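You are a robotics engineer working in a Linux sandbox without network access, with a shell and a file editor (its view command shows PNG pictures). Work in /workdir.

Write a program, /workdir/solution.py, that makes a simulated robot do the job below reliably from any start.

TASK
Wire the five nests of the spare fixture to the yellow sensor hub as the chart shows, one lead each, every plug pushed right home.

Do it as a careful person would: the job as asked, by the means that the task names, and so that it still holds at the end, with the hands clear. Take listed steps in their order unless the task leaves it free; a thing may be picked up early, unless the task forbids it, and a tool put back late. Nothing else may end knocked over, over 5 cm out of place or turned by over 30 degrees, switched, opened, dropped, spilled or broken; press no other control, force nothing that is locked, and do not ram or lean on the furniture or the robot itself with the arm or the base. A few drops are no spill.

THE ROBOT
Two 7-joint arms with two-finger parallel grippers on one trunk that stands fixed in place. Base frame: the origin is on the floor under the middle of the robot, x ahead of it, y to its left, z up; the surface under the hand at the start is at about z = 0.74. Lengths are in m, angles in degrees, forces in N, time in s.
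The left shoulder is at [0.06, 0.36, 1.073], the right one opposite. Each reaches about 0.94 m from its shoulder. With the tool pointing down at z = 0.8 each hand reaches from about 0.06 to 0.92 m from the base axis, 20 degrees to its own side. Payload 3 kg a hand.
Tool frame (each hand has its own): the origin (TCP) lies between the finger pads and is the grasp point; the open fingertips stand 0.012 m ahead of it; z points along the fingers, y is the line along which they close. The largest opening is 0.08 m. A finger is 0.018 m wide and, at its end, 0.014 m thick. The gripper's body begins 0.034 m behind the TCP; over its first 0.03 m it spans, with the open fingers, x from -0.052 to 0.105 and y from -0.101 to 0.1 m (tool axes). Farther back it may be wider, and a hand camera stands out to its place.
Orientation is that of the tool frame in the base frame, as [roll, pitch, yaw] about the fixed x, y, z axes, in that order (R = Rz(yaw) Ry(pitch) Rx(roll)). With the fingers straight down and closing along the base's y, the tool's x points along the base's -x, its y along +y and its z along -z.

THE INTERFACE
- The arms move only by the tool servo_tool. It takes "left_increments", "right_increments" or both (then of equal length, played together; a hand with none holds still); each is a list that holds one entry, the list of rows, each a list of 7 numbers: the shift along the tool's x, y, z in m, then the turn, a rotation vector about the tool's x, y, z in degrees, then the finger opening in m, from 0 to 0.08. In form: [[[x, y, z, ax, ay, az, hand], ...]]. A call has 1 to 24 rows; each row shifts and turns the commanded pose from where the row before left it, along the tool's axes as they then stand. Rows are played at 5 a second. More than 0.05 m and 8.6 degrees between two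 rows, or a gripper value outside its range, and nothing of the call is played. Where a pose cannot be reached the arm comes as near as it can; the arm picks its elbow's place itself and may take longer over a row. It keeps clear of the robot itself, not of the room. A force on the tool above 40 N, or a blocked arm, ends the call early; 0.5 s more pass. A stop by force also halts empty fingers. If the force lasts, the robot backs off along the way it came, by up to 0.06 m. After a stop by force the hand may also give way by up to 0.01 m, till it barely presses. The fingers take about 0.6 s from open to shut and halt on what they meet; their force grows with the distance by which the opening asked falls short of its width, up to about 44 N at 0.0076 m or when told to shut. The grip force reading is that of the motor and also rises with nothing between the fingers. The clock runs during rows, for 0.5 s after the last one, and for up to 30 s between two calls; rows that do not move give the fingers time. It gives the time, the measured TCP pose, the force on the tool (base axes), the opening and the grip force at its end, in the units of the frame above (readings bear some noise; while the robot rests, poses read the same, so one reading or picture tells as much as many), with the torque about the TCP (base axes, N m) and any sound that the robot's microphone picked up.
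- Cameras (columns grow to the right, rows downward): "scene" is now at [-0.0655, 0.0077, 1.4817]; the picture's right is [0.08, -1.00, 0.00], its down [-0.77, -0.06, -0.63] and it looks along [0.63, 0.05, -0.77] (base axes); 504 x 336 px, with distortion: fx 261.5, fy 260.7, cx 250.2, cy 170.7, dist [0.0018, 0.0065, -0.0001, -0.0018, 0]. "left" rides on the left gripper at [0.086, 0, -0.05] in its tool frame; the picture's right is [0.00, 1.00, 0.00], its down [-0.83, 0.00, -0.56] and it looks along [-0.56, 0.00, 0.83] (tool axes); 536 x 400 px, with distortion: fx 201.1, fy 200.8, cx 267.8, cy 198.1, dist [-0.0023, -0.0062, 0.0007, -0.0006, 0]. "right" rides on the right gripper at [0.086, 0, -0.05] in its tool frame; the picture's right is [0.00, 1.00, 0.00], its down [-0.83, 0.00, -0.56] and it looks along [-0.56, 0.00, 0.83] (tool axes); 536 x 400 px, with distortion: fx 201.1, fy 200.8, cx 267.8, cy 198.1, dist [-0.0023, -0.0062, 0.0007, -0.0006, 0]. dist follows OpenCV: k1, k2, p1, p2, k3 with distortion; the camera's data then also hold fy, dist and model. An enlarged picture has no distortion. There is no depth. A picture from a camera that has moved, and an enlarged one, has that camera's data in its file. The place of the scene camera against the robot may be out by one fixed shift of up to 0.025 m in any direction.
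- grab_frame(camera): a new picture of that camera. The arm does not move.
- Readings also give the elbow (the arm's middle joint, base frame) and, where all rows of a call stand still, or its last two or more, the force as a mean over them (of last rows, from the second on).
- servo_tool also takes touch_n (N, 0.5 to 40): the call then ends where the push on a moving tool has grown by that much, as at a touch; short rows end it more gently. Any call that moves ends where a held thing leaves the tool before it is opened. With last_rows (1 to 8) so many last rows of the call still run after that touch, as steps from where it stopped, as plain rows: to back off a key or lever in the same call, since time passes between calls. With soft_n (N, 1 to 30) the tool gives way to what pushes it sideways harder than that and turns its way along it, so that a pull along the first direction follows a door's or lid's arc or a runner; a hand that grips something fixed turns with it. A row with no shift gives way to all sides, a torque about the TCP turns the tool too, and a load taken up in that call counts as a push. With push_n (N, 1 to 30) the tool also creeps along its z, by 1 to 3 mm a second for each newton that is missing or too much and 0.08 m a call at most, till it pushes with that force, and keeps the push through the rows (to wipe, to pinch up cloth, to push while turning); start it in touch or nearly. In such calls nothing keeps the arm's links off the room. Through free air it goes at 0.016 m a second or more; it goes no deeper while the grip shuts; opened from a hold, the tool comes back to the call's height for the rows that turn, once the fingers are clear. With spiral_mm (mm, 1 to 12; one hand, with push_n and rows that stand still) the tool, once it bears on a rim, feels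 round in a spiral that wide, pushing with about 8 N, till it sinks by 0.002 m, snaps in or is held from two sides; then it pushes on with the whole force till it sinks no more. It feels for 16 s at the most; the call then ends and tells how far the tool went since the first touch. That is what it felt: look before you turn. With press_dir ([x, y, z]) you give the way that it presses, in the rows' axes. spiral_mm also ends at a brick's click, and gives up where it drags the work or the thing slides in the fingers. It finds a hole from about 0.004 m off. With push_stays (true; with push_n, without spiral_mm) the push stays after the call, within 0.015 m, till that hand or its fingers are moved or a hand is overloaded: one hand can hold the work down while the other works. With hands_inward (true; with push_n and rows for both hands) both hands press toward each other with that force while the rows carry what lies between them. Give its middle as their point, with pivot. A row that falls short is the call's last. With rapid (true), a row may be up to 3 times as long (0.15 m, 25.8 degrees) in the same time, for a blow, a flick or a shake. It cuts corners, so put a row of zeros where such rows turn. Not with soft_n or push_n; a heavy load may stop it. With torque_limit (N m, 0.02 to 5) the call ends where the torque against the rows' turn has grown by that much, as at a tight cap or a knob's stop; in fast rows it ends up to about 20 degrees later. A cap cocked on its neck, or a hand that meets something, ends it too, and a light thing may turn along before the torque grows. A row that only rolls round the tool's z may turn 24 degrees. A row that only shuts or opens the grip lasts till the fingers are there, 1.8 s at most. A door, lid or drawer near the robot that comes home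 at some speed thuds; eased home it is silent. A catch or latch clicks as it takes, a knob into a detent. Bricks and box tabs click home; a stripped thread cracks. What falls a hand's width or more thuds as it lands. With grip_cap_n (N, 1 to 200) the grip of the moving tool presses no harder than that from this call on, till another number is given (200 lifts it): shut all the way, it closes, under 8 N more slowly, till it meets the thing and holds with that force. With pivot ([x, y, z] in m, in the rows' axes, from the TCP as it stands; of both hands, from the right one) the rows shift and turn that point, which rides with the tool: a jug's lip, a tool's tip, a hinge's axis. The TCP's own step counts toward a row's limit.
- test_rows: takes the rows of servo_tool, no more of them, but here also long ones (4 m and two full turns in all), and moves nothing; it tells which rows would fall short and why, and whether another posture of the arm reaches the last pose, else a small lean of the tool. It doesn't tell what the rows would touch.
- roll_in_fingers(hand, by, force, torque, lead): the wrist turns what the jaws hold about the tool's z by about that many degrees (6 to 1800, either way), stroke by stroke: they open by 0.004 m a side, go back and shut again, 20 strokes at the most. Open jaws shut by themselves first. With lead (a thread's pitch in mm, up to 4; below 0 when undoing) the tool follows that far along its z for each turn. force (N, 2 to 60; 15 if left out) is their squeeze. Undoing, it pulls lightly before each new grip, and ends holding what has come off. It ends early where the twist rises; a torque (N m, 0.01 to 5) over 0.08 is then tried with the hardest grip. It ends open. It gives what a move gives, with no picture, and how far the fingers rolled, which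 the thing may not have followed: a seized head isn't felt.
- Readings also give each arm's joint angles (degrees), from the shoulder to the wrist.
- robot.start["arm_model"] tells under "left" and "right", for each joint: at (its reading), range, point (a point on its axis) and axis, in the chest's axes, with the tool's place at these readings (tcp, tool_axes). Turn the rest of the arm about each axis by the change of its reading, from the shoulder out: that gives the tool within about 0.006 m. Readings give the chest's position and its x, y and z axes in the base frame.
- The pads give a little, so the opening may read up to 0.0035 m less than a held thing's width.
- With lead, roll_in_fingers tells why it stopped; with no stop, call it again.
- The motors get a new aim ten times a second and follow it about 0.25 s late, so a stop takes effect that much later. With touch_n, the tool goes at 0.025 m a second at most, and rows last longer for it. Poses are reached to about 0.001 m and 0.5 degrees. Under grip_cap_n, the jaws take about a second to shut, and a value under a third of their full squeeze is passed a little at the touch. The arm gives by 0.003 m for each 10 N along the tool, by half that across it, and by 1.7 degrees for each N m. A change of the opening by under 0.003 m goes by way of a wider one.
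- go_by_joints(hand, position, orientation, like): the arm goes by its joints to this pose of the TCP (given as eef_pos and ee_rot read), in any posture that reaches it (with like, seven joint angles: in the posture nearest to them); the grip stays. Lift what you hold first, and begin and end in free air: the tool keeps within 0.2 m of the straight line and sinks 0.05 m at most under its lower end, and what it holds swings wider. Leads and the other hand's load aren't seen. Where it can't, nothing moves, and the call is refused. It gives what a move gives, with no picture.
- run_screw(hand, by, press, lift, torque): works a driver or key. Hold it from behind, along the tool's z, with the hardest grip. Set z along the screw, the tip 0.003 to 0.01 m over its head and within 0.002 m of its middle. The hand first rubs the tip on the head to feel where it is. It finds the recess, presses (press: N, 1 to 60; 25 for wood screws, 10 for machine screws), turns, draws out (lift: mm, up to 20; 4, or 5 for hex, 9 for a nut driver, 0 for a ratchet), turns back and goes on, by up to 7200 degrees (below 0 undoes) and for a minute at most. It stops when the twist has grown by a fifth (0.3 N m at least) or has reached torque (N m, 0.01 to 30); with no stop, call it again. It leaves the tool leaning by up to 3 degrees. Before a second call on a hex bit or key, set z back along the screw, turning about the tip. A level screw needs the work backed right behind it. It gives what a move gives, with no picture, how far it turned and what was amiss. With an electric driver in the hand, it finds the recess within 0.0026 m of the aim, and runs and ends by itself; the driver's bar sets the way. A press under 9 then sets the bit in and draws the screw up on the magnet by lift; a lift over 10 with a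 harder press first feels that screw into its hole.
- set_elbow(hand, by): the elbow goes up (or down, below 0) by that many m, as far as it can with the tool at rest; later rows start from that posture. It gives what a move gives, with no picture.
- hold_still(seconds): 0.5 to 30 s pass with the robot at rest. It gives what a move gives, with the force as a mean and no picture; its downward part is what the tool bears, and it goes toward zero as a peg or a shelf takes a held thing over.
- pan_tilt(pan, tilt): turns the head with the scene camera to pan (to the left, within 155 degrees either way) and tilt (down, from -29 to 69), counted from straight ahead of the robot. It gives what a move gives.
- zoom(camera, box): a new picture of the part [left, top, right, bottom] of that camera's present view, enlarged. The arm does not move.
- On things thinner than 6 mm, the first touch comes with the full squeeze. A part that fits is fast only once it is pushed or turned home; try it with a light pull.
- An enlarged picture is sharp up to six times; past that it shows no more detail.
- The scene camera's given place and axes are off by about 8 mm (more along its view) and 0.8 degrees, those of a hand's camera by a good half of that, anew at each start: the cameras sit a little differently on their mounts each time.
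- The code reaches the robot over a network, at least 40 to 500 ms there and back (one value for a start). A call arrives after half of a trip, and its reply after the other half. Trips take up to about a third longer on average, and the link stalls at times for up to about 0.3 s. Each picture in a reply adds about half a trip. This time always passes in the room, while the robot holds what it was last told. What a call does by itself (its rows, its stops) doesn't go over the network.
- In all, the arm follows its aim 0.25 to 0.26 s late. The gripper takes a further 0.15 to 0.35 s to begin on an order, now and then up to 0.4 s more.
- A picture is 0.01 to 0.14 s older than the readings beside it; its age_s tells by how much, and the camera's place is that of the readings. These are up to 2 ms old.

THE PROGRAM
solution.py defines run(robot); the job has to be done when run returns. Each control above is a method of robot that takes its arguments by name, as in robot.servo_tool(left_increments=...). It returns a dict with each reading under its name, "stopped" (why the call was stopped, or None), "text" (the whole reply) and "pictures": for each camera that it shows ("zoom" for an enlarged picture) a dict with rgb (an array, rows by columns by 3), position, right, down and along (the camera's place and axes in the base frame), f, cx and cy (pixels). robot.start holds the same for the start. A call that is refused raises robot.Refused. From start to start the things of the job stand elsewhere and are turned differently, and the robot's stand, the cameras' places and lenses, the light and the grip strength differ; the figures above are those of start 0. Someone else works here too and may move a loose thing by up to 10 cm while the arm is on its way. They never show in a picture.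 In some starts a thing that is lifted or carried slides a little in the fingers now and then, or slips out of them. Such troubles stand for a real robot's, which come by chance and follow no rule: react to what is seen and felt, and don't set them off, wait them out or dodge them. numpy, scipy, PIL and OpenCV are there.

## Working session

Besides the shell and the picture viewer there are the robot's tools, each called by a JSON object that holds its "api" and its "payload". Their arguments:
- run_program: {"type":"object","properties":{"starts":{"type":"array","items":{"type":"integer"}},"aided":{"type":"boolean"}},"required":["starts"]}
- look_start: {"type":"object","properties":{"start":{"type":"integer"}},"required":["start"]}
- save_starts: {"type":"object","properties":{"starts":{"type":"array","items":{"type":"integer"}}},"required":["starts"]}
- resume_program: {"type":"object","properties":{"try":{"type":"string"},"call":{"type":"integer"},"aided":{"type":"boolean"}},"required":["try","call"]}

Start 0 reads:
time_s: 0.0
left_eef_pos: [0.461, 0.3104, 1.0241]
left_ee_rot: [180.0, 0.0, 180.0]
left_wrist_force: [0.0, -0.3, 0.6]
left_ft_torque: [0.01, 0.01, 0.0]
left_finger_gap: 0.0802
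left_finger_force: 0.2
left_joint angles: [3.5, -21.7, 3.5, 148.8, 1.6, 52.9, 5.8]
left_elbow: [0.0215, 0.3554, 1.3956]
right_eef_pos: [0.5228, -0.1712, 1.0204]
right_ee_rot: [-180.0, 0.0, 180.0]
right_wrist_force: [-0.2, 0.3, 0.3]
right_ft_torque: [0.0, 0.01, -0.01]
right_finger_gap: 0.0803
right_finger_force: 0.0
right_joint angles: [17.1, -4.7, 5.0, 132.1, 0.5, 52.6, 21.8]
right_elbow: [0.1092, -0.3362, 1.3929]
chest position: [-0.0, -0.0, 1.073]
chest axes: [[1.0, 0.0004, 0.0], [-0.0004, 1.0, 0.0], [0.0, 0.0, 1.0]]
head pan, tilt: [4.5, 50.7]
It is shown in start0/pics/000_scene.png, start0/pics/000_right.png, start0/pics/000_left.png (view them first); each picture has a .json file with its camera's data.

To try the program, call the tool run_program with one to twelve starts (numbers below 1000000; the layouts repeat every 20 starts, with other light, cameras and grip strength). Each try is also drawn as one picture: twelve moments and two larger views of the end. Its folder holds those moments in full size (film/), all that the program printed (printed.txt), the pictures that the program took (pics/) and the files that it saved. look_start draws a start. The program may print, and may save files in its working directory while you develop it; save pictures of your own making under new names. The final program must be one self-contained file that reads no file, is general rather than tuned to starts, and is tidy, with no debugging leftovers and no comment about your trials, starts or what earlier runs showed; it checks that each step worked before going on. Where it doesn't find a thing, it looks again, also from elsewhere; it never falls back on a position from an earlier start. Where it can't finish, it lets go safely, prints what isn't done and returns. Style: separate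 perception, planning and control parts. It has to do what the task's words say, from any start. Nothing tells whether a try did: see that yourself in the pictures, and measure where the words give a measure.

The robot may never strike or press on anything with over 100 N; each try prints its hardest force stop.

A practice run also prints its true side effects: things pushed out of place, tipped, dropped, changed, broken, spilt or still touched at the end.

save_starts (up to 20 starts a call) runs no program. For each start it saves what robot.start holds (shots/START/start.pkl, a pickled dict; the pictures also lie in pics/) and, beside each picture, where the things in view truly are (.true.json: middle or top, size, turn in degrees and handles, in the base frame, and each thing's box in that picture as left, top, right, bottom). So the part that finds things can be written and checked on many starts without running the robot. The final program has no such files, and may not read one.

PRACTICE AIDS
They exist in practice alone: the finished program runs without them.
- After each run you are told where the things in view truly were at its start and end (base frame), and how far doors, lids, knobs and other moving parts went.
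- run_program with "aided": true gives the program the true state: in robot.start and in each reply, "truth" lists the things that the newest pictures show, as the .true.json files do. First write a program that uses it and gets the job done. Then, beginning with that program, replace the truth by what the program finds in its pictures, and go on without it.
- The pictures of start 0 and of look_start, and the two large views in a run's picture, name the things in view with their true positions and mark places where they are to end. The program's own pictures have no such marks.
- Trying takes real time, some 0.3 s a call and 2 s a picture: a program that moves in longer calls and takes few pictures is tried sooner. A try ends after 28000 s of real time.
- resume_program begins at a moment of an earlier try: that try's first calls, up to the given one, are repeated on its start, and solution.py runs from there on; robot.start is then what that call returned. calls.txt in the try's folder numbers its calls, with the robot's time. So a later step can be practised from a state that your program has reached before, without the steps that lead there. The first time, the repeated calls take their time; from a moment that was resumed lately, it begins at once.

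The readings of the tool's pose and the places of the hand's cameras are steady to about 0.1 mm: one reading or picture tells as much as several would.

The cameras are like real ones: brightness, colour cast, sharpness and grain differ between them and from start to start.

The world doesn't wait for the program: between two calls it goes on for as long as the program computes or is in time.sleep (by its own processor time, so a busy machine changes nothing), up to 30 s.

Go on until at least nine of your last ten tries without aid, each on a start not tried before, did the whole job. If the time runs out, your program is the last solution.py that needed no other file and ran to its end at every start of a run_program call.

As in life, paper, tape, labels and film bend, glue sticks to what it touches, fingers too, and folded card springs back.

```bash
cd /workdir; ls -laR . | head -50; cat start0/pics/*.json; nproc; python3 -V; pip list 2>/dev/null
```

```text
.:
total 16
drwxr-xr-x  4 agent agent 4096 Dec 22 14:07 .
drwxr-xr-x 22 root  root  4096 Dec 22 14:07 ..
drwxr-xr-x  2 agent agent 4096 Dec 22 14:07 pics
drwxr-xr-x  3 agent agent 4096 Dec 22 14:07 start0

./pics:
total 8
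drwxr-xr-x 2 agent agent 4096 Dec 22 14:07 .
drwxr-xr-x 4 agent agent 4096 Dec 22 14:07 ..

./start0:
total 12
drwxr-xr-x 3 agent agent 4096 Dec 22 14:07 .
drwxr-xr-x 4 agent agent 4096 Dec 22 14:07 ..
drwxr-xr-x 2 agent agent 4096 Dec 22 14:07 pics

./start0/pics:
total 828
drwxr-xr-x 2 agent agent   4096 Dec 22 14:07 .
drwxr-xr-x 3 agent agent   4096 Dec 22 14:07 ..
-rw-r--r-- 1 agent agent    275 Jan  1  1970 000_left.json
-rw-r--r-- 1 agent agent 284346 Jan  1  1970 000_left.png
-rw-r--r-- 1 agent agent    276 Jan  1  1970 000_right.json
-rw-r--r-- 1 agent agent 293526 Jan  1  1970 000_right.png
-rw-r--r-- 1 agent agent    277 Jan  1  1970 000_scene.json
-rw-r--r-- 1 agent agent 243072 Jan  1  1970 000_scene.png
{"position": [0.3748, 0.3102, 1.0744], "right": [-0.0015, 1.0, 0.0003], "down": [0.8265, 0.0011, 0.5629], "along": [0.5629, 0.0012, -0.8265], "f": 201.1, "cx": 267.8, "cy": 198.1, "fy": 200.8, "dist": [-0.0023, -0.0062, 0.0007, -0.0006, 0], "model": "radial", "age_s": 0.027}{"position": [0.4371, -0.1716, 1.0707], "right": [-0.0019, 1.0, 0.0001], "down": [0.8264, 0.0014, 0.5631], "along": [0.5631, 0.0011, -0.8264], "f": 201.1, "cx": 267.8, "cy": 198.1, "fy": 200.8, "dist": [-0.0023, -0.0062, 0.0007, -0.0006, 0], "model": "radial", "age_s": 0.046}{"position": [-0.0655, 0.0077, 1.4817], "right": [0.0792, -0.9969, 0.0], "down": [-0.7718, -0.0613, -0.6329], "along": [0.631, 0.0501, -0.7742], "f": 261.5, "cx": 250.2, "cy": 170.7, "fy": 260.7, "dist": [0.0018, 0.0065, -0.0001, -0.0018, 0], "model": "radial", "age_s": 0.028}2
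Python 3.13.15
```

View /workdir/start0/pics/000_scene.png

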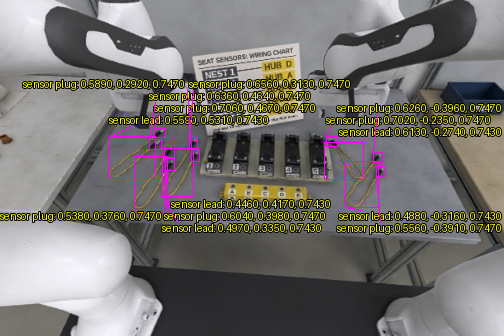

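View /workdir/start0/pics/000_right.png

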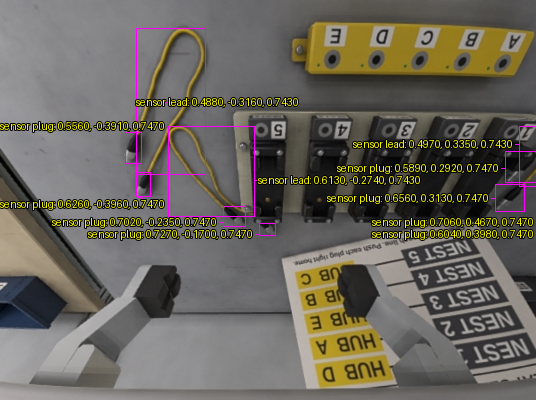

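View /workdir/start0/pics/000_left.png

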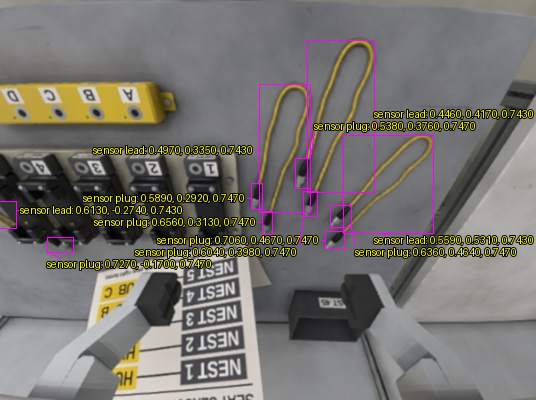

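{"api": "save_starts", "payload": {"starts": [0,1,2,3,4,5,6,7,8,9,10,11,12,13,14,15,16,17,18,19]}}

```text
shots/0: start.pkl, pics/000_scene.true.json, pics/000_right.true.json, pics/000_left.true.json
shots/1: start.pkl, pics/000_scene.true.json, pics/000_right.true.json, pics/000_left.true.json
shots/2: start.pkl, pics/000_scene.true.json, pics/000_right.true.json, pics/000_left.true.json
shots/3: start.pkl, pics/000_scene.true.json, pics/000_right.true.json, pics/000_left.true.json
shots/4: start.pkl, pics/000_scene.true.json, pics/000_right.true.json, pics/000_left.true.json
shots/5: start.pkl, pics/000_scene.true.json, pics/000_right.true.json, pics/000_left.true.json
shots/6: start.pkl, pics/000_scene.true.json, pics/000_right.true.json, pics/000_left.true.json
shots/7: start.pkl, pics/000_scene.true.json, pics/000_right.true.json, pics/000_left.true.json
shots/8: start.pkl, pics/000_scene.true.json, pics/000_right.true.json, pics/000_left.true.json
shots/9: start.pkl, pics/000_scene.true.json, pics/000_right.true.json, pics/000_left.true.json
shots/10: start.pkl, pics/000_scene.true.json, pics/000_right.true.json, pics/000_left.true.json
shots/11: start.pkl, pics/000_scene.true.json, pics/000_right.true.json, pics/000_left.true.json
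shots/12: start.pkl, pics/000_scene.true.json, pics/000_right.true.json, pics/000_left.true.json
shots/13: start.pkl, pics/000_scene.true.json, pics/000_right.true.json, pics/000_left.true.json
shots/14: start.pkl, pics/000_scene.true.json, pics/000_right.true.json, pics/000_left.true.json
shots/15: start.pkl, pics/000_scene.true.json, pics/000_right.true.json, pics/000_left.true.json
shots/16: start.pkl, pics/000_scene.true.json, pics/000_right.true.json, pics/000_left.true.json
shots/17: start.pkl, pics/000_scene.true.json, pics/000_right.true.json, pics/000_left.true.json
shots/18: start.pkl, pics/000_scene.true.json, pics/000_right.true.json, pics/000_left.true.json
shots/19: start.pkl, pics/000_scene.true.json, pics/000_right.true.json, pics/000_left.true.json
```

{"api": "look_start", "payload": {"start": 1}}

```text
time_s: 0.0
left_eef_pos: [0.5528, 0.3137, 1.0693]
left_ee_rot: [-180.0, 0.0, 180.0]
left_wrist_force: [0.0, 0.1, 0.1]
left_ft_torque: [0.0, 0.0, 0.05]
left_finger_gap: 0.0797
left_finger_force: 0.0
left_joint angles: [1.6, -8.8, 3.6, 128.9, 0.6, 59.9, 4.9]
left_elbow: [0.0873, 0.3541, 1.3964]
right_eef_pos: [0.6482, -0.1499, 1.0462]
right_ee_rot: [-180.0, 0.0, -180.0]
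right_wrist_force: [0.5, 0.6, -0.7]
right_ft_torque: [-0.01, 0.02, 0.01]
right_finger_gap: 0.08
right_finger_force: 0.2
right_joint angles: [14.5, 14.4, 5.6, 103.4, -1.6, 62.3, 20.7]
right_elbow: [0.2129, -0.3155, 1.3603]
chest position: [-0.0001, -0.0001, 1.0728]
chest axes: [[1.0, 0.0, 0.0], [0.0, 1.0, 0.0], [0.0, 0.0, 1.0]]
head pan, tilt: [4.3, 47.5]
pictures: runs/002_start1/pics/000_scene.png, runs/002_start1/pics/000_right.png, runs/002_start1/pics/000_left.png
```

```bash
cd /workdir; mkdir -p tmp; python3 -c "
import cv2,numpy as np
for g in range(0,20,4):
    ims=[cv2.resize(cv2.imread(f'shots/{i}/pics/000_scene.png'),None,fx=1.8,fy=1.8,interpolation=cv2.INTER_CUBIC) for i in range(g,g+4)]
    cv2.imwrite(f'tmp/sc{g}.png',np.vstack([np.hstack(ims[:2]),np.hstack(ims[2:])]))
"
```

```text
(no output)
```

View /workdir/tmp/sc0.png

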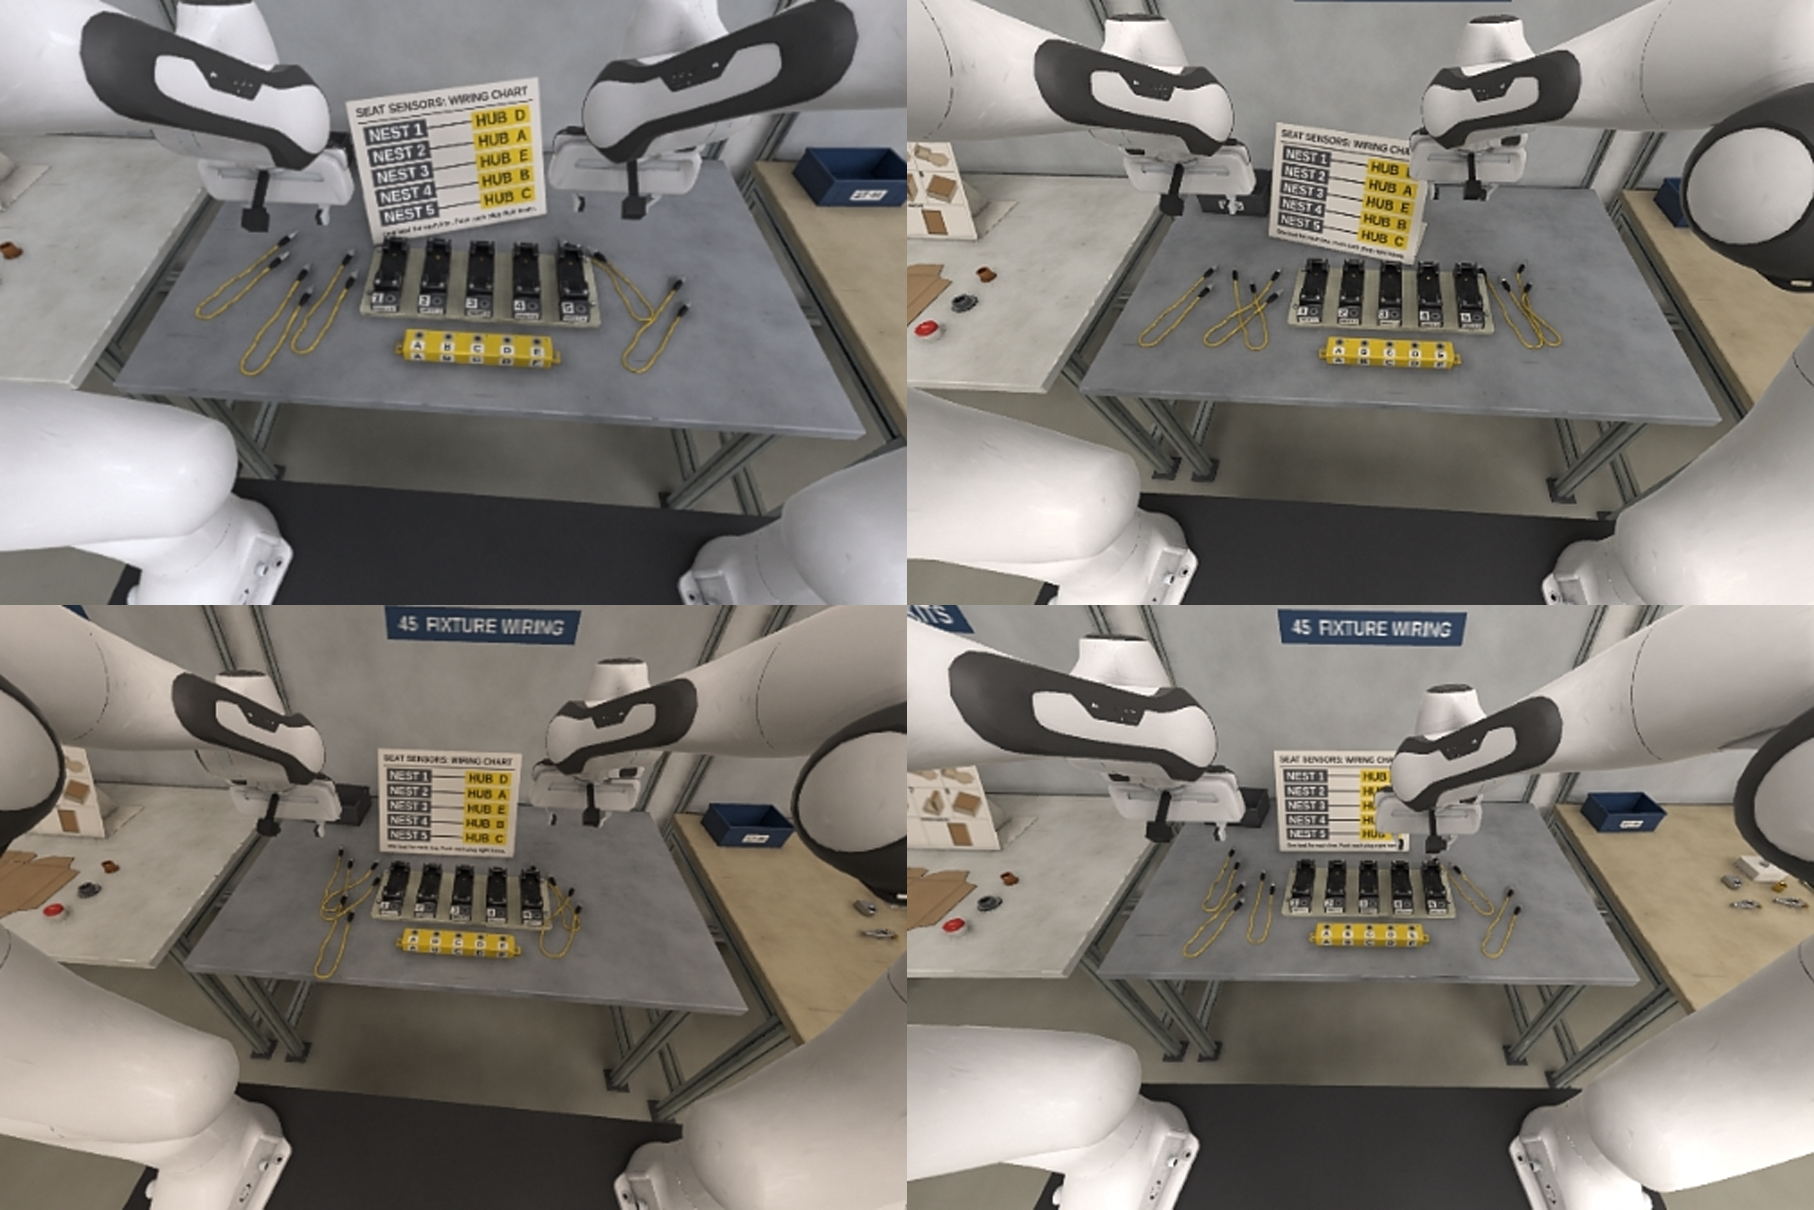

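View /workdir/tmp/sc4.png

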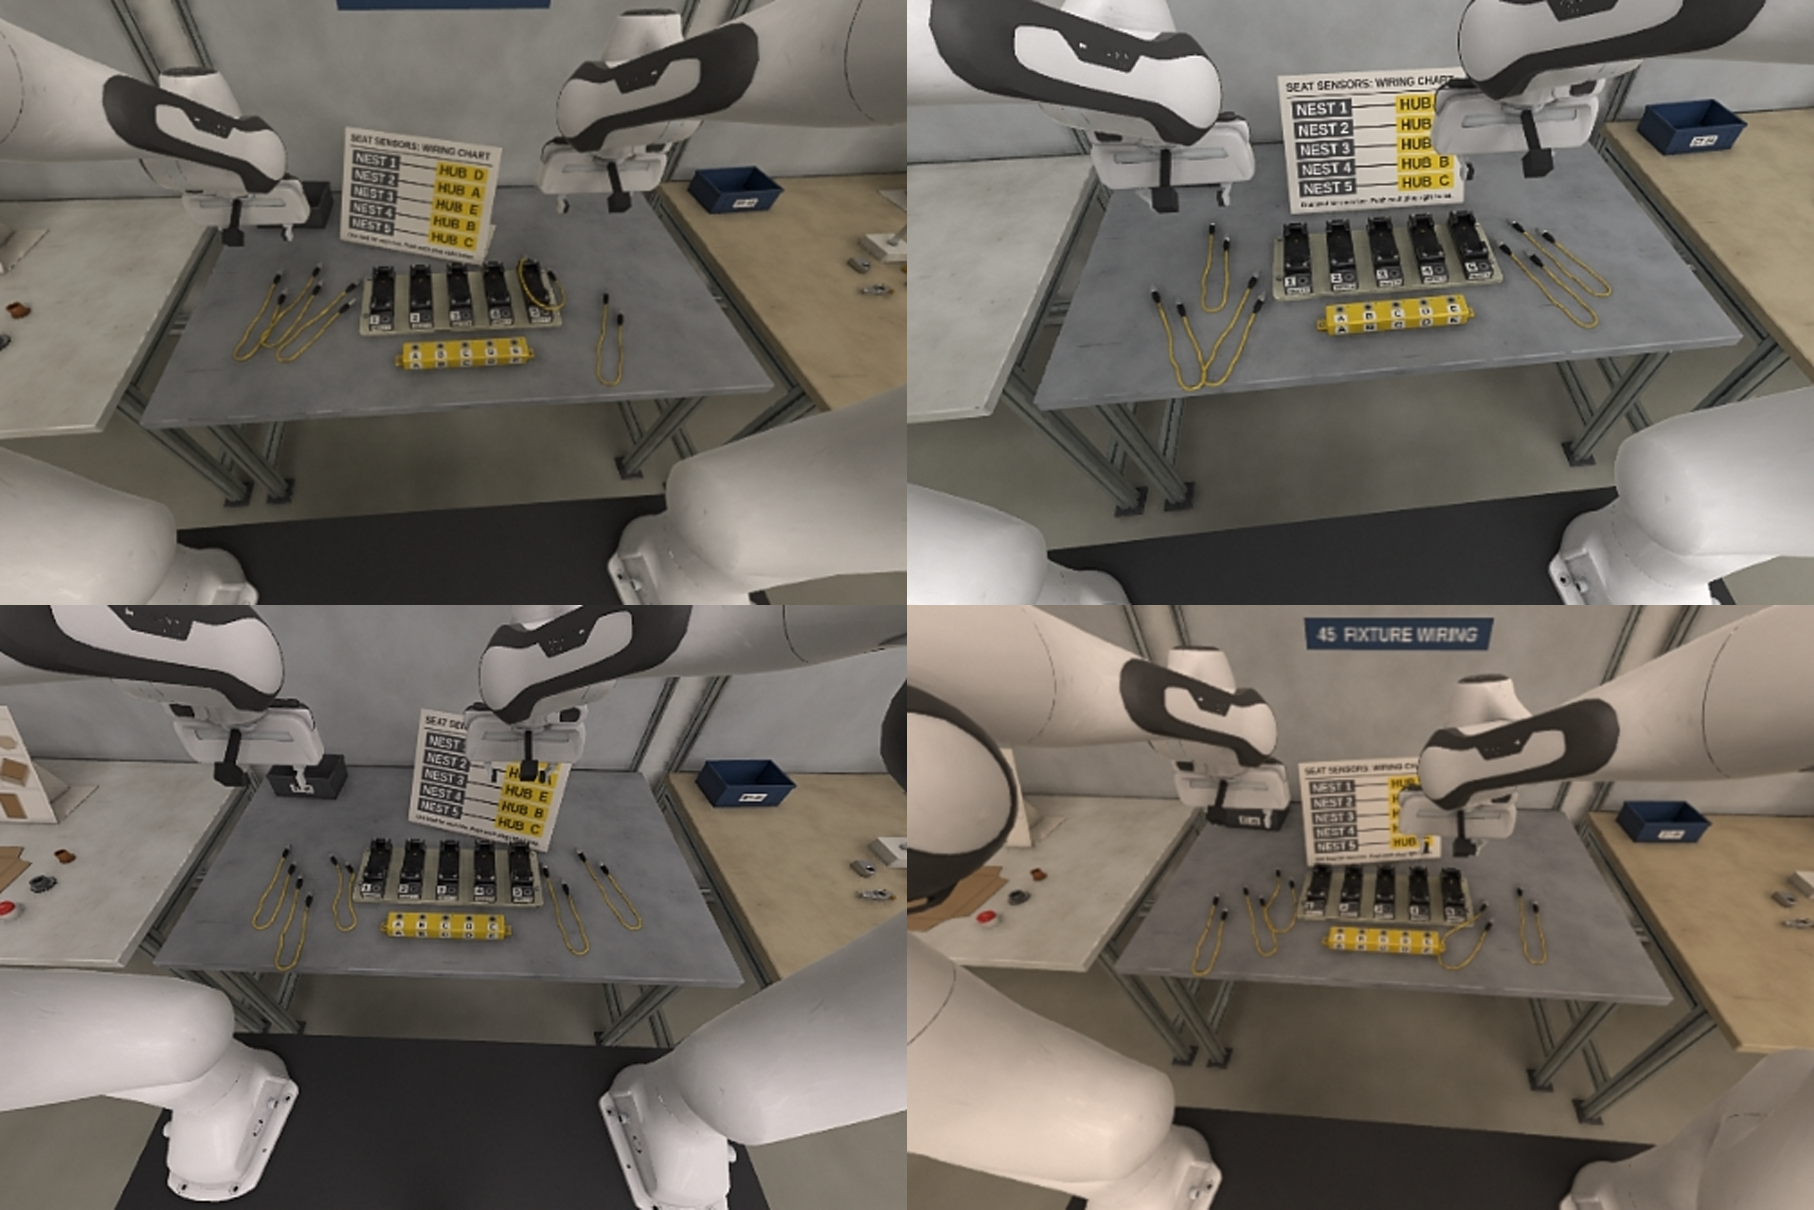

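View /workdir/tmp/sc8.png

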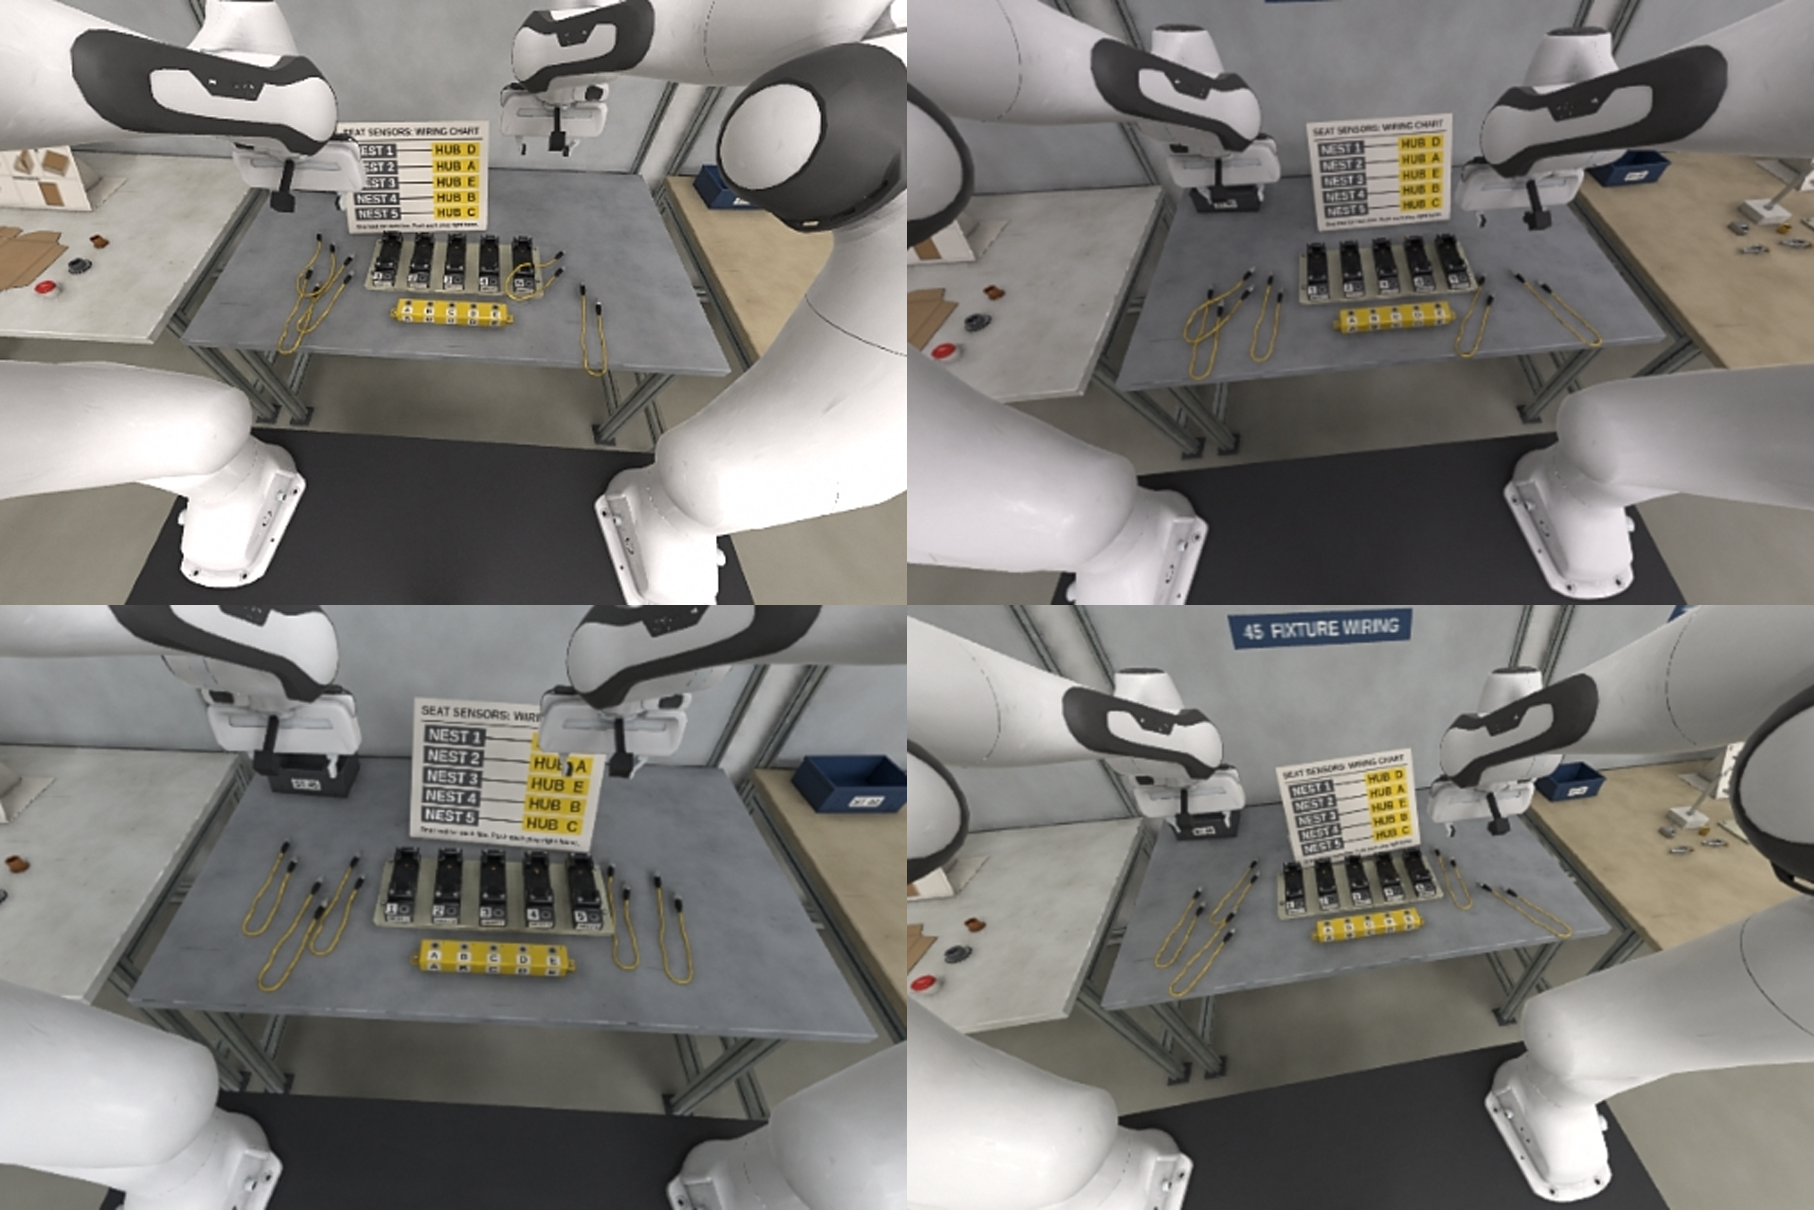

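```bash
cd /workdir; python3 -c "
import cv2,numpy as np,json,pickle
ims=[]
for i in range(20):
    a=cv2.imread(f'shots/{i}/pics/000_scene.png')
    h,w=a.shape[:2]
    ims.append(cv2.resize(a[40:230,90:420],None,fx=1.45,fy=1.45,interpolation=cv2.INTER_CUBIC))
    d=pickle.load(open(f'shots/{i}/start.pkl','rb'))
    print(i,a.shape,d['pictures']['left']['rgb'].shape,d['pictures']['left']['f'],d['pictures']['right']['f'],d['pictures']['scene']['f'],d['left_eef_pos'],d['right_eef_pos'],d['head pan, tilt'],d['chest position'],d['chest axes'][0])
cv2.imwrite('tmp/all.png',np.vstack([np.hstack(ims[k:k+4]) for k in range(0,20,4)]))
for i in range(20):
    t={}
    for c in ['scene','left','right']:
        for x in json.load(open(f'shots/{i}/pics/000_{c}.true.json'))['things']:
            t[(x['name'],tuple(x['centre']))]=x
    print(i,set(k[0] for k in t),[(*x['centre'],x['yaw']) for k,x in t.items() if 'plug' in k[0]])
"
```

```text
0 (336, 504, 3) (400, 536, 3) 201.1 201.1 261.5 [0.461, 0.3104, 1.0241] [0.5228, -0.1712, 1.0204] [4.5, 50.7] [-0.0, -0.0, 1.073] [1.0, 0.0004, 0.0]
1 (336, 504, 3) (400, 536, 3) 201.1 201.1 232.9 [0.5528, 0.3137, 1.0693] [0.6482, -0.1499, 1.0462] [4.3, 47.5] [-0.0001, -0.0001, 1.0728] [1.0, 0.0, 0.0]
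2 (336, 504, 3) (400, 536, 3) 201.1 201.1 209.1 [0.58, 0.3663, 1.0278] [0.6442, -0.2101, 1.0454] [5.0, 47.1] [0.0001, 0.0002, 1.073] [1.0, 0.0, 0.0]
3 (336, 504, 3) (400, 536, 3) 201.1 201.1 199.8 [0.4815, 0.2984, 1.0911] [0.5488, -0.1307, 1.026] [0.0, 47.9] [0.0001, 0.0002, 1.0729] [1.0, 0.0004, 0.0]
4 (336, 504, 3) (400, 536, 3) 201.1 201.1 224.0 [0.6017, 0.3065, 0.9994] [0.5603, -0.3012, 1.0708] [-3.6, 48.3] [0.0001, 0.0, 1.0731] [1.0, 0.0, 0.0]
5 (336, 504, 3) (400, 536, 3) 201.1 201.1 269.4 [0.5287, 0.1857, 1.0506] [0.4837, -0.2507, 1.098] [-5.7, 49.1] [-0.0003, 0.0002, 1.073] [1.0, 0.0, 0.0]
6 (336, 504, 3) (400, 536, 3) 201.1 201.1 202.5 [0.4719, 0.3113, 1.1037] [0.551, -0.1136, 1.0695] [2.6, 53.0] [0.0, -0.0, 1.073] [1.0, 0.0004, 0.0]
7 (336, 504, 3) (400, 536, 3) 201.1 201.1 212.0 [0.59, 0.3111, 1.0808] [0.5589, -0.0956, 1.0547] [4.9, 46.1] [-0.0001, -0.0002, 1.0729] [1.0, 0.0, 0.0]
8 (336, 504, 3) (400, 536, 3) 201.1 201.1 203.1 [0.4558, 0.2658, 1.0875] [0.6718, -0.1636, 1.0839] [3.8, 52.0] [-0.0, -0.0, 1.0729] [1.0, 0.0004, 0.0]
9 (336, 504, 3) (400, 536, 3) 201.1 201.1 199.6 [0.6163, 0.2015, 1.0345] [0.4624, -0.314, 1.0512] [-6.2, 51.2] [0.0, 0.0, 1.0731] [1.0, 0.0004, 0.0]
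10 (336, 504, 3) (400, 536, 3) 201.1 201.1 254.4 [0.5455, 0.2879, 1.0694] [0.5806, -0.173, 1.061] [3.3, 51.0] [0.0001, -0.0001, 1.073] [1.0, 0.0004, 0.0]
11 (336, 504, 3) (400, 536, 3) 201.1 201.1 196.6 [0.6391, 0.2179, 1.0424] [0.5095, -0.3466, 1.0462] [-9.5, 48.5] [-0.0, 0.0001, 1.073] [1.0, 0.0004, 0.0]
12 (336, 504, 3) (400, 536, 3) 201.1 201.1 228.8 [0.5056, 0.3211, 1.0594] [0.547, -0.2153, 1.0117] [3.7, 50.1] [-0.0001, 0.0002, 1.0729] [1.0, 0.0004, 0.0]
13 (336, 504, 3) (400, 536, 3) 201.1 201.1 262.9 [0.6044, 0.2693, 1.0442] [0.5385, -0.2234, 1.0528] [-4.5, 47.6] [-0.0002, 0.0001, 1.0729] [1.0, 0.0, 0.0]
14 (336, 504, 3) (400, 536, 3) 201.1 201.1 245.0 [0.5163, 0.1768, 1.0772] [0.5171, -0.1961, 1.0085] [-5.7, 52.0] [0.0001, 0.0, 1.0731] [1.0, 0.0004, 0.0]
15 (336, 504, 3) (400, 536, 3) 201.1 201.1 259.0 [0.5778, 0.1088, 0.9992] [0.4354, -0.299, 1.0768] [-12.0, 54.1] [0.0002, -0.0001, 1.073] [1.0, 0.0004, 0.0]
16 (336, 504, 3) (400, 536, 3) 201.1 201.1 204.5 [0.6484, 0.2162, 1.0424] [0.432, -0.2904, 1.0151] [-7.2, 52.5] [0.0001, 0.0, 1.0732] [1.0, 0.0004, 0.0]
17 (336, 504, 3) (400, 536, 3) 201.1 201.1 221.7 [0.4992, 0.2533, 1.0019] [0.5028, -0.2277, 1.0883] [3.4, 47.6] [-0.0, -0.0001, 1.073] [1.0, 0.0, 0.0]
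18 (336, 504, 3) (400, 536, 3) 201.1 201.1 208.2 [0.5385, 0.226, 1.0554] [0.5996, -0.2663, 1.064] [3.5, 52.2] [0.0, -0.0, 1.0728] [1.0, 0.0004, 0.0]
19 (336, 504, 3) (400, 536, 3) 201.1 201.1 212.3 [0.4708, 0.3551, 1.1058] [0.5558, -0.197, 1.0334] [3.0, 48.0] [-0.0002, -0.0002, 1.0729] [1.0, 0.0004, 0.0]
0 {'sensor lead', 'sensor plug'} [(0.706, 0.467, 0.747, -119.0), (0.636, 0.464, 0.747, -119.0), (0.604, 0.398, 0.747, -102.0), (0.538, 0.376, 0.747, -102.0), (0.656, 0.313, 0.747, -103.0), (0.589, 0.292, 0.747, -103.0), (0.727, -0.17, 0.747, -52.0), (0.702, -0.235, 0.747, -52.0), (0.626, -0.396, 0.747, -126.0), (0.556, -0.391, 0.747, -126.0)]
1 {'sensor lead', 'wiring chart', 'sensor plug'} [(0.718, 0.438, 0.747, -114.0), (0.649, 0.429, 0.747, -114.0), (0.712, 0.374, 0.747, -74.0), (0.669, 0.318, 0.747, -68.0), (0.716, 0.264, 0.747, -106.0), (0.637, 0.254, 0.748, -123.0), (0.756, -0.266, 0.747, -73.0), (0.709, -0.318, 0.747, -73.0), (0.773, -0.374, 0.747, -119.0), (0.703, -0.377, 0.748, -119.0)]
2 {'sensor lead', 'sensor plug'} [(0.866, 0.414, 0.747, -81.0), (0.812, 0.37, 0.747, -81.0), (0.662, 0.347, 0.747, -89.0), (0.602, 0.31, 0.747, -89.0), (0.811, 0.293, 0.747, -104.0), (0.745, 0.272, 0.747, -104.0), (0.842, -0.184, 0.747, -74.0), (0.794, -0.235, 0.747, -74.0), (0.753, -0.289, 0.747, -113.0), (0.684, -0.299, 0.747, -113.0)]
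3 {'sensor lead', 'sensor plug'} [(0.871, 0.408, 0.747, -94.0), (0.808, 0.377, 0.747, -94.0), (0.706, 0.341, 0.747, -111.0), (0.637, 0.33, 0.747, -111.0), (0.761, 0.288, 0.747, -88.0), (0.702, 0.249, 0.747, -88.0), (0.845, -0.244, 0.747, -65.0), (0.806, -0.302, 0.747, -65.0), (0.703, -0.448, 0.747, -121.0), (0.633, -0.448, 0.747, -121.0)]
4 {'sensor lead', 'sensor plug'} [(0.756, 0.384, 0.747, -98.0), (0.682, 0.358, 0.747, -97.0), (0.777, 0.287, 0.747, -104.0), (0.709, 0.275, 0.747, -108.0), (0.709, 0.186, 0.747, -128.0), (0.64, 0.195, 0.747, -128.0), (0.779, -0.278, 0.747, -75.0), (0.724, -0.329, 0.747, -75.0), (0.632, -0.452, 0.747, -111.0), (0.563, -0.464, 0.747, -111.0)]
5 {'sensor lead', 'sensor plug'} [(0.64, 0.349, 0.747, -67.0), (0.599, 0.292, 0.747, -70.0), (0.843, 0.252, 0.747, -89.0), (0.784, 0.215, 0.747, -89.0), (0.66, 0.149, 0.747, -109.0), (0.592, 0.136, 0.747, -110.0), (0.7, -0.398, 0.747, -69.0), (0.657, -0.453, 0.747, -69.0), (0.769, -0.449, 0.747, -67.0), (0.728, -0.506, 0.747, -67.0)]
6 {'sensor lead', 'wiring chart', 'sensor plug'} [(0.668, 0.476, 0.747, -91.0), (0.608, 0.441, 0.747, -91.0), (0.559, 0.407, 0.747, -86.0), (0.502, 0.366, 0.747, -86.0), (0.643, 0.341, 0.747, -57.0), (0.614, 0.291, 0.747, -57.0), (0.62, -0.236, 0.747, -82.0), (0.566, -0.28, 0.747, -82.0), (0.683, -0.341, 0.747, -73.0), (0.636, -0.393, 0.747, -73.0)]
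7 {'sensor lead', 'sensor plug'} [(0.706, 0.495, 0.747, -84.0), (0.65, 0.453, 0.747, -84.0), (0.748, 0.424, 0.747, -65.0), (0.709, 0.366, 0.747, -65.0), (0.836, 0.348, 0.747, -74.0), (0.788, 0.296, 0.747, -74.0), (0.725, -0.256, 0.747, -120.0), (0.655, -0.257, 0.747, -120.0), (0.797, -0.365, 0.747, -97.0), (0.733, -0.393, 0.747, -97.0)]
8 {'sensor lead', 'sensor plug'} [(0.595, 0.421, 0.747, -90.0), (0.535, 0.384, 0.747, -88.0), (0.746, 0.439, 0.747, -73.0), (0.699, 0.386, 0.747, -73.0), (0.653, 0.323, 0.747, -108.0), (0.585, 0.307, 0.747, -108.0), (0.716, -0.282, 0.747, -129.0), (0.646, -0.272, 0.747, -129.0), (0.588, -0.325, 0.747, -96.0), (0.525, -0.355, 0.747, -96.0)]
9 {'sensor lead', 'sensor plug'} [(0.617, 0.345, 0.747, -92.0), (0.556, 0.311, 0.747, -92.0), (0.675, 0.248, 0.747, -119.0), (0.604, 0.246, 0.747, -119.0), (0.65, 0.187, 0.747, -97.0), (0.586, 0.159, 0.747, -97.0), (0.586, -0.392, 0.747, -121.0), (0.516, -0.392, 0.747, -121.0), (0.586, -0.489, 0.747, -69.0), (0.543, -0.545, 0.747, -69.0)]
10 {'sensor lead', 'wiring chart', 'sensor plug'} [(0.721, 0.447, 0.747, -94.0), (0.659, 0.415, 0.747, -94.0), (0.599, 0.344, 0.747, -102.0), (0.533, 0.321, 0.747, -102.0), (0.682, 0.277, 0.747, -102.0), (0.616, 0.255, 0.747, -102.0), (0.682, -0.294, 0.747, -103.0), (0.616, -0.316, 0.747, -103.0), (0.656, -0.389, 0.747, -97.0), (0.591, -0.417, 0.747, -97.0)]
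11 {'sensor lead', 'sensor plug'} [(0.745, 0.339, 0.747, -108.0), (0.677, 0.323, 0.747, -108.0), (0.636, 0.235, 0.747, -122.0), (0.566, 0.236, 0.747, -122.0), (0.852, 0.177, 0.747, -118.0), (0.782, 0.174, 0.747, -118.0), (0.805, -0.415, 0.747, -94.0), (0.742, -0.447, 0.747, -94.0), (0.617, -0.5, 0.747, -58.0), (0.585, -0.562, 0.747, -58.0)]
12 {'sensor lead', 'sensor plug'} [(0.709, 0.417, 0.747, -81.0), (0.655, 0.372, 0.747, -81.0), (0.867, 0.299, 0.747, -91.0), (0.806, 0.264, 0.747, -91.0), (0.604, 0.236, 0.747, -107.0), (0.536, 0.219, 0.747, -107.0), (0.679, -0.3, 0.747, -78.0), (0.628, -0.348, 0.747, -78.0), (0.78, -0.361, 0.747, -125.0), (0.711, -0.356, 0.747, -125.0)]
13 {'sensor lead', 'sensor plug'} [(0.815, 0.392, 0.747, -76.0), (0.766, 0.342, 0.747, -76.0), (0.701, 0.297, 0.748, -94.0), (0.638, 0.268, 0.747, -96.0), (0.84, 0.261, 0.747, -60.0), (0.807, 0.199, 0.747, -60.0), (0.703, -0.345, 0.747, -113.0), (0.633, -0.354, 0.747, -113.0), (0.783, -0.427, 0.747, -68.0), (0.741, -0.483, 0.747, -68.0)]
14 {'sensor lead', 'wiring chart', 'sensor plug'} [(0.722, 0.358, 0.747, -97.0), (0.658, 0.33, 0.747, -97.0), (0.623, 0.286, 0.747, -101.0), (0.557, 0.262, 0.747, -101.0), (0.706, 0.255, 0.747, -90.0), (0.647, 0.219, 0.747, -90.0), (0.675, -0.346, 0.747, -100.0), (0.609, -0.372, 0.747, -100.0), (0.669, -0.436, 0.747, -101.0), (0.603, -0.459, 0.747, -101.0)]
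15 {'sensor lead', 'wiring chart', 'sensor plug'} [(0.564, 0.322, 0.747, -93.0), (0.502, 0.288, 0.747, -93.0), (0.607, 0.275, 0.747, -101.0), (0.541, 0.25, 0.747, -101.0), (0.692, 0.203, 0.747, -73.0), (0.645, 0.151, 0.747, -73.0), (0.619, -0.402, 0.747, -78.0), (0.568, -0.45, 0.747, -78.0), (0.583, -0.511, 0.747, -61.0), (0.548, -0.572, 0.747, -61.0)]
16 {'sensor lead', 'wiring chart', 'sensor plug'} [(0.559, 0.351, 0.747, -85.0), (0.502, 0.31, 0.747, -85.0), (0.615, 0.243, 0.747, -83.0), (0.56, 0.2, 0.747, -83.0), (0.65, 0.158, 0.747, -93.0), (0.588, 0.125, 0.747, -93.0), (0.568, -0.386, 0.747, -115.0), (0.498, -0.391, 0.747, -119.0), (0.659, -0.469, 0.747, -101.0), (0.593, -0.492, 0.747, -102.0)]
17 {'sensor lead', 'sensor plug'} [(0.823, 0.38, 0.747, -112.0), (0.754, 0.369, 0.747, -112.0), (0.769, 0.305, 0.747, -100.0), (0.704, 0.28, 0.747, -100.0), (0.637, 0.195, 0.747, -54.0), (0.61, 0.13, 0.747, -54.0), (0.745, -0.331, 0.747, -79.0), (0.679, -0.389, 0.748, -82.0), (0.798, -0.391, 0.747, -86.0), (0.745, -0.428, 0.747, -87.0)]
18 {'sensor lead', 'wiring chart', 'sensor plug'} [(0.788, 0.441, 0.747, -90.0), (0.728, 0.406, 0.747, -90.0), (0.565, 0.344, 0.747, -111.0), (0.497, 0.332, 0.748, -110.0), (0.557, 0.26, 0.747, -126.0), (0.482, 0.27, 0.747, -128.0), (0.598, -0.307, 0.747, -78.0), (0.546, -0.354, 0.747, -78.0), (0.562, -0.416, 0.747, -91.0), (0.501, -0.451, 0.747, -91.0)]
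19 {'sensor lead', 'sensor plug'} [(0.679, 0.508, 0.747, -91.0), (0.614, 0.472, 0.747, -95.0), (0.717, 0.399, 0.747, -112.0), (0.647, 0.386, 0.747, -112.0), (0.74, 0.296, 0.747, -99.0), (0.675, 0.27, 0.747, -99.0), (0.776, -0.262, 0.747, -115.0), (0.706, -0.269, 0.747, -115.0), (0.823, -0.335, 0.747, -82.0), (0.769, -0.379, 0.747, -82.0)]
```

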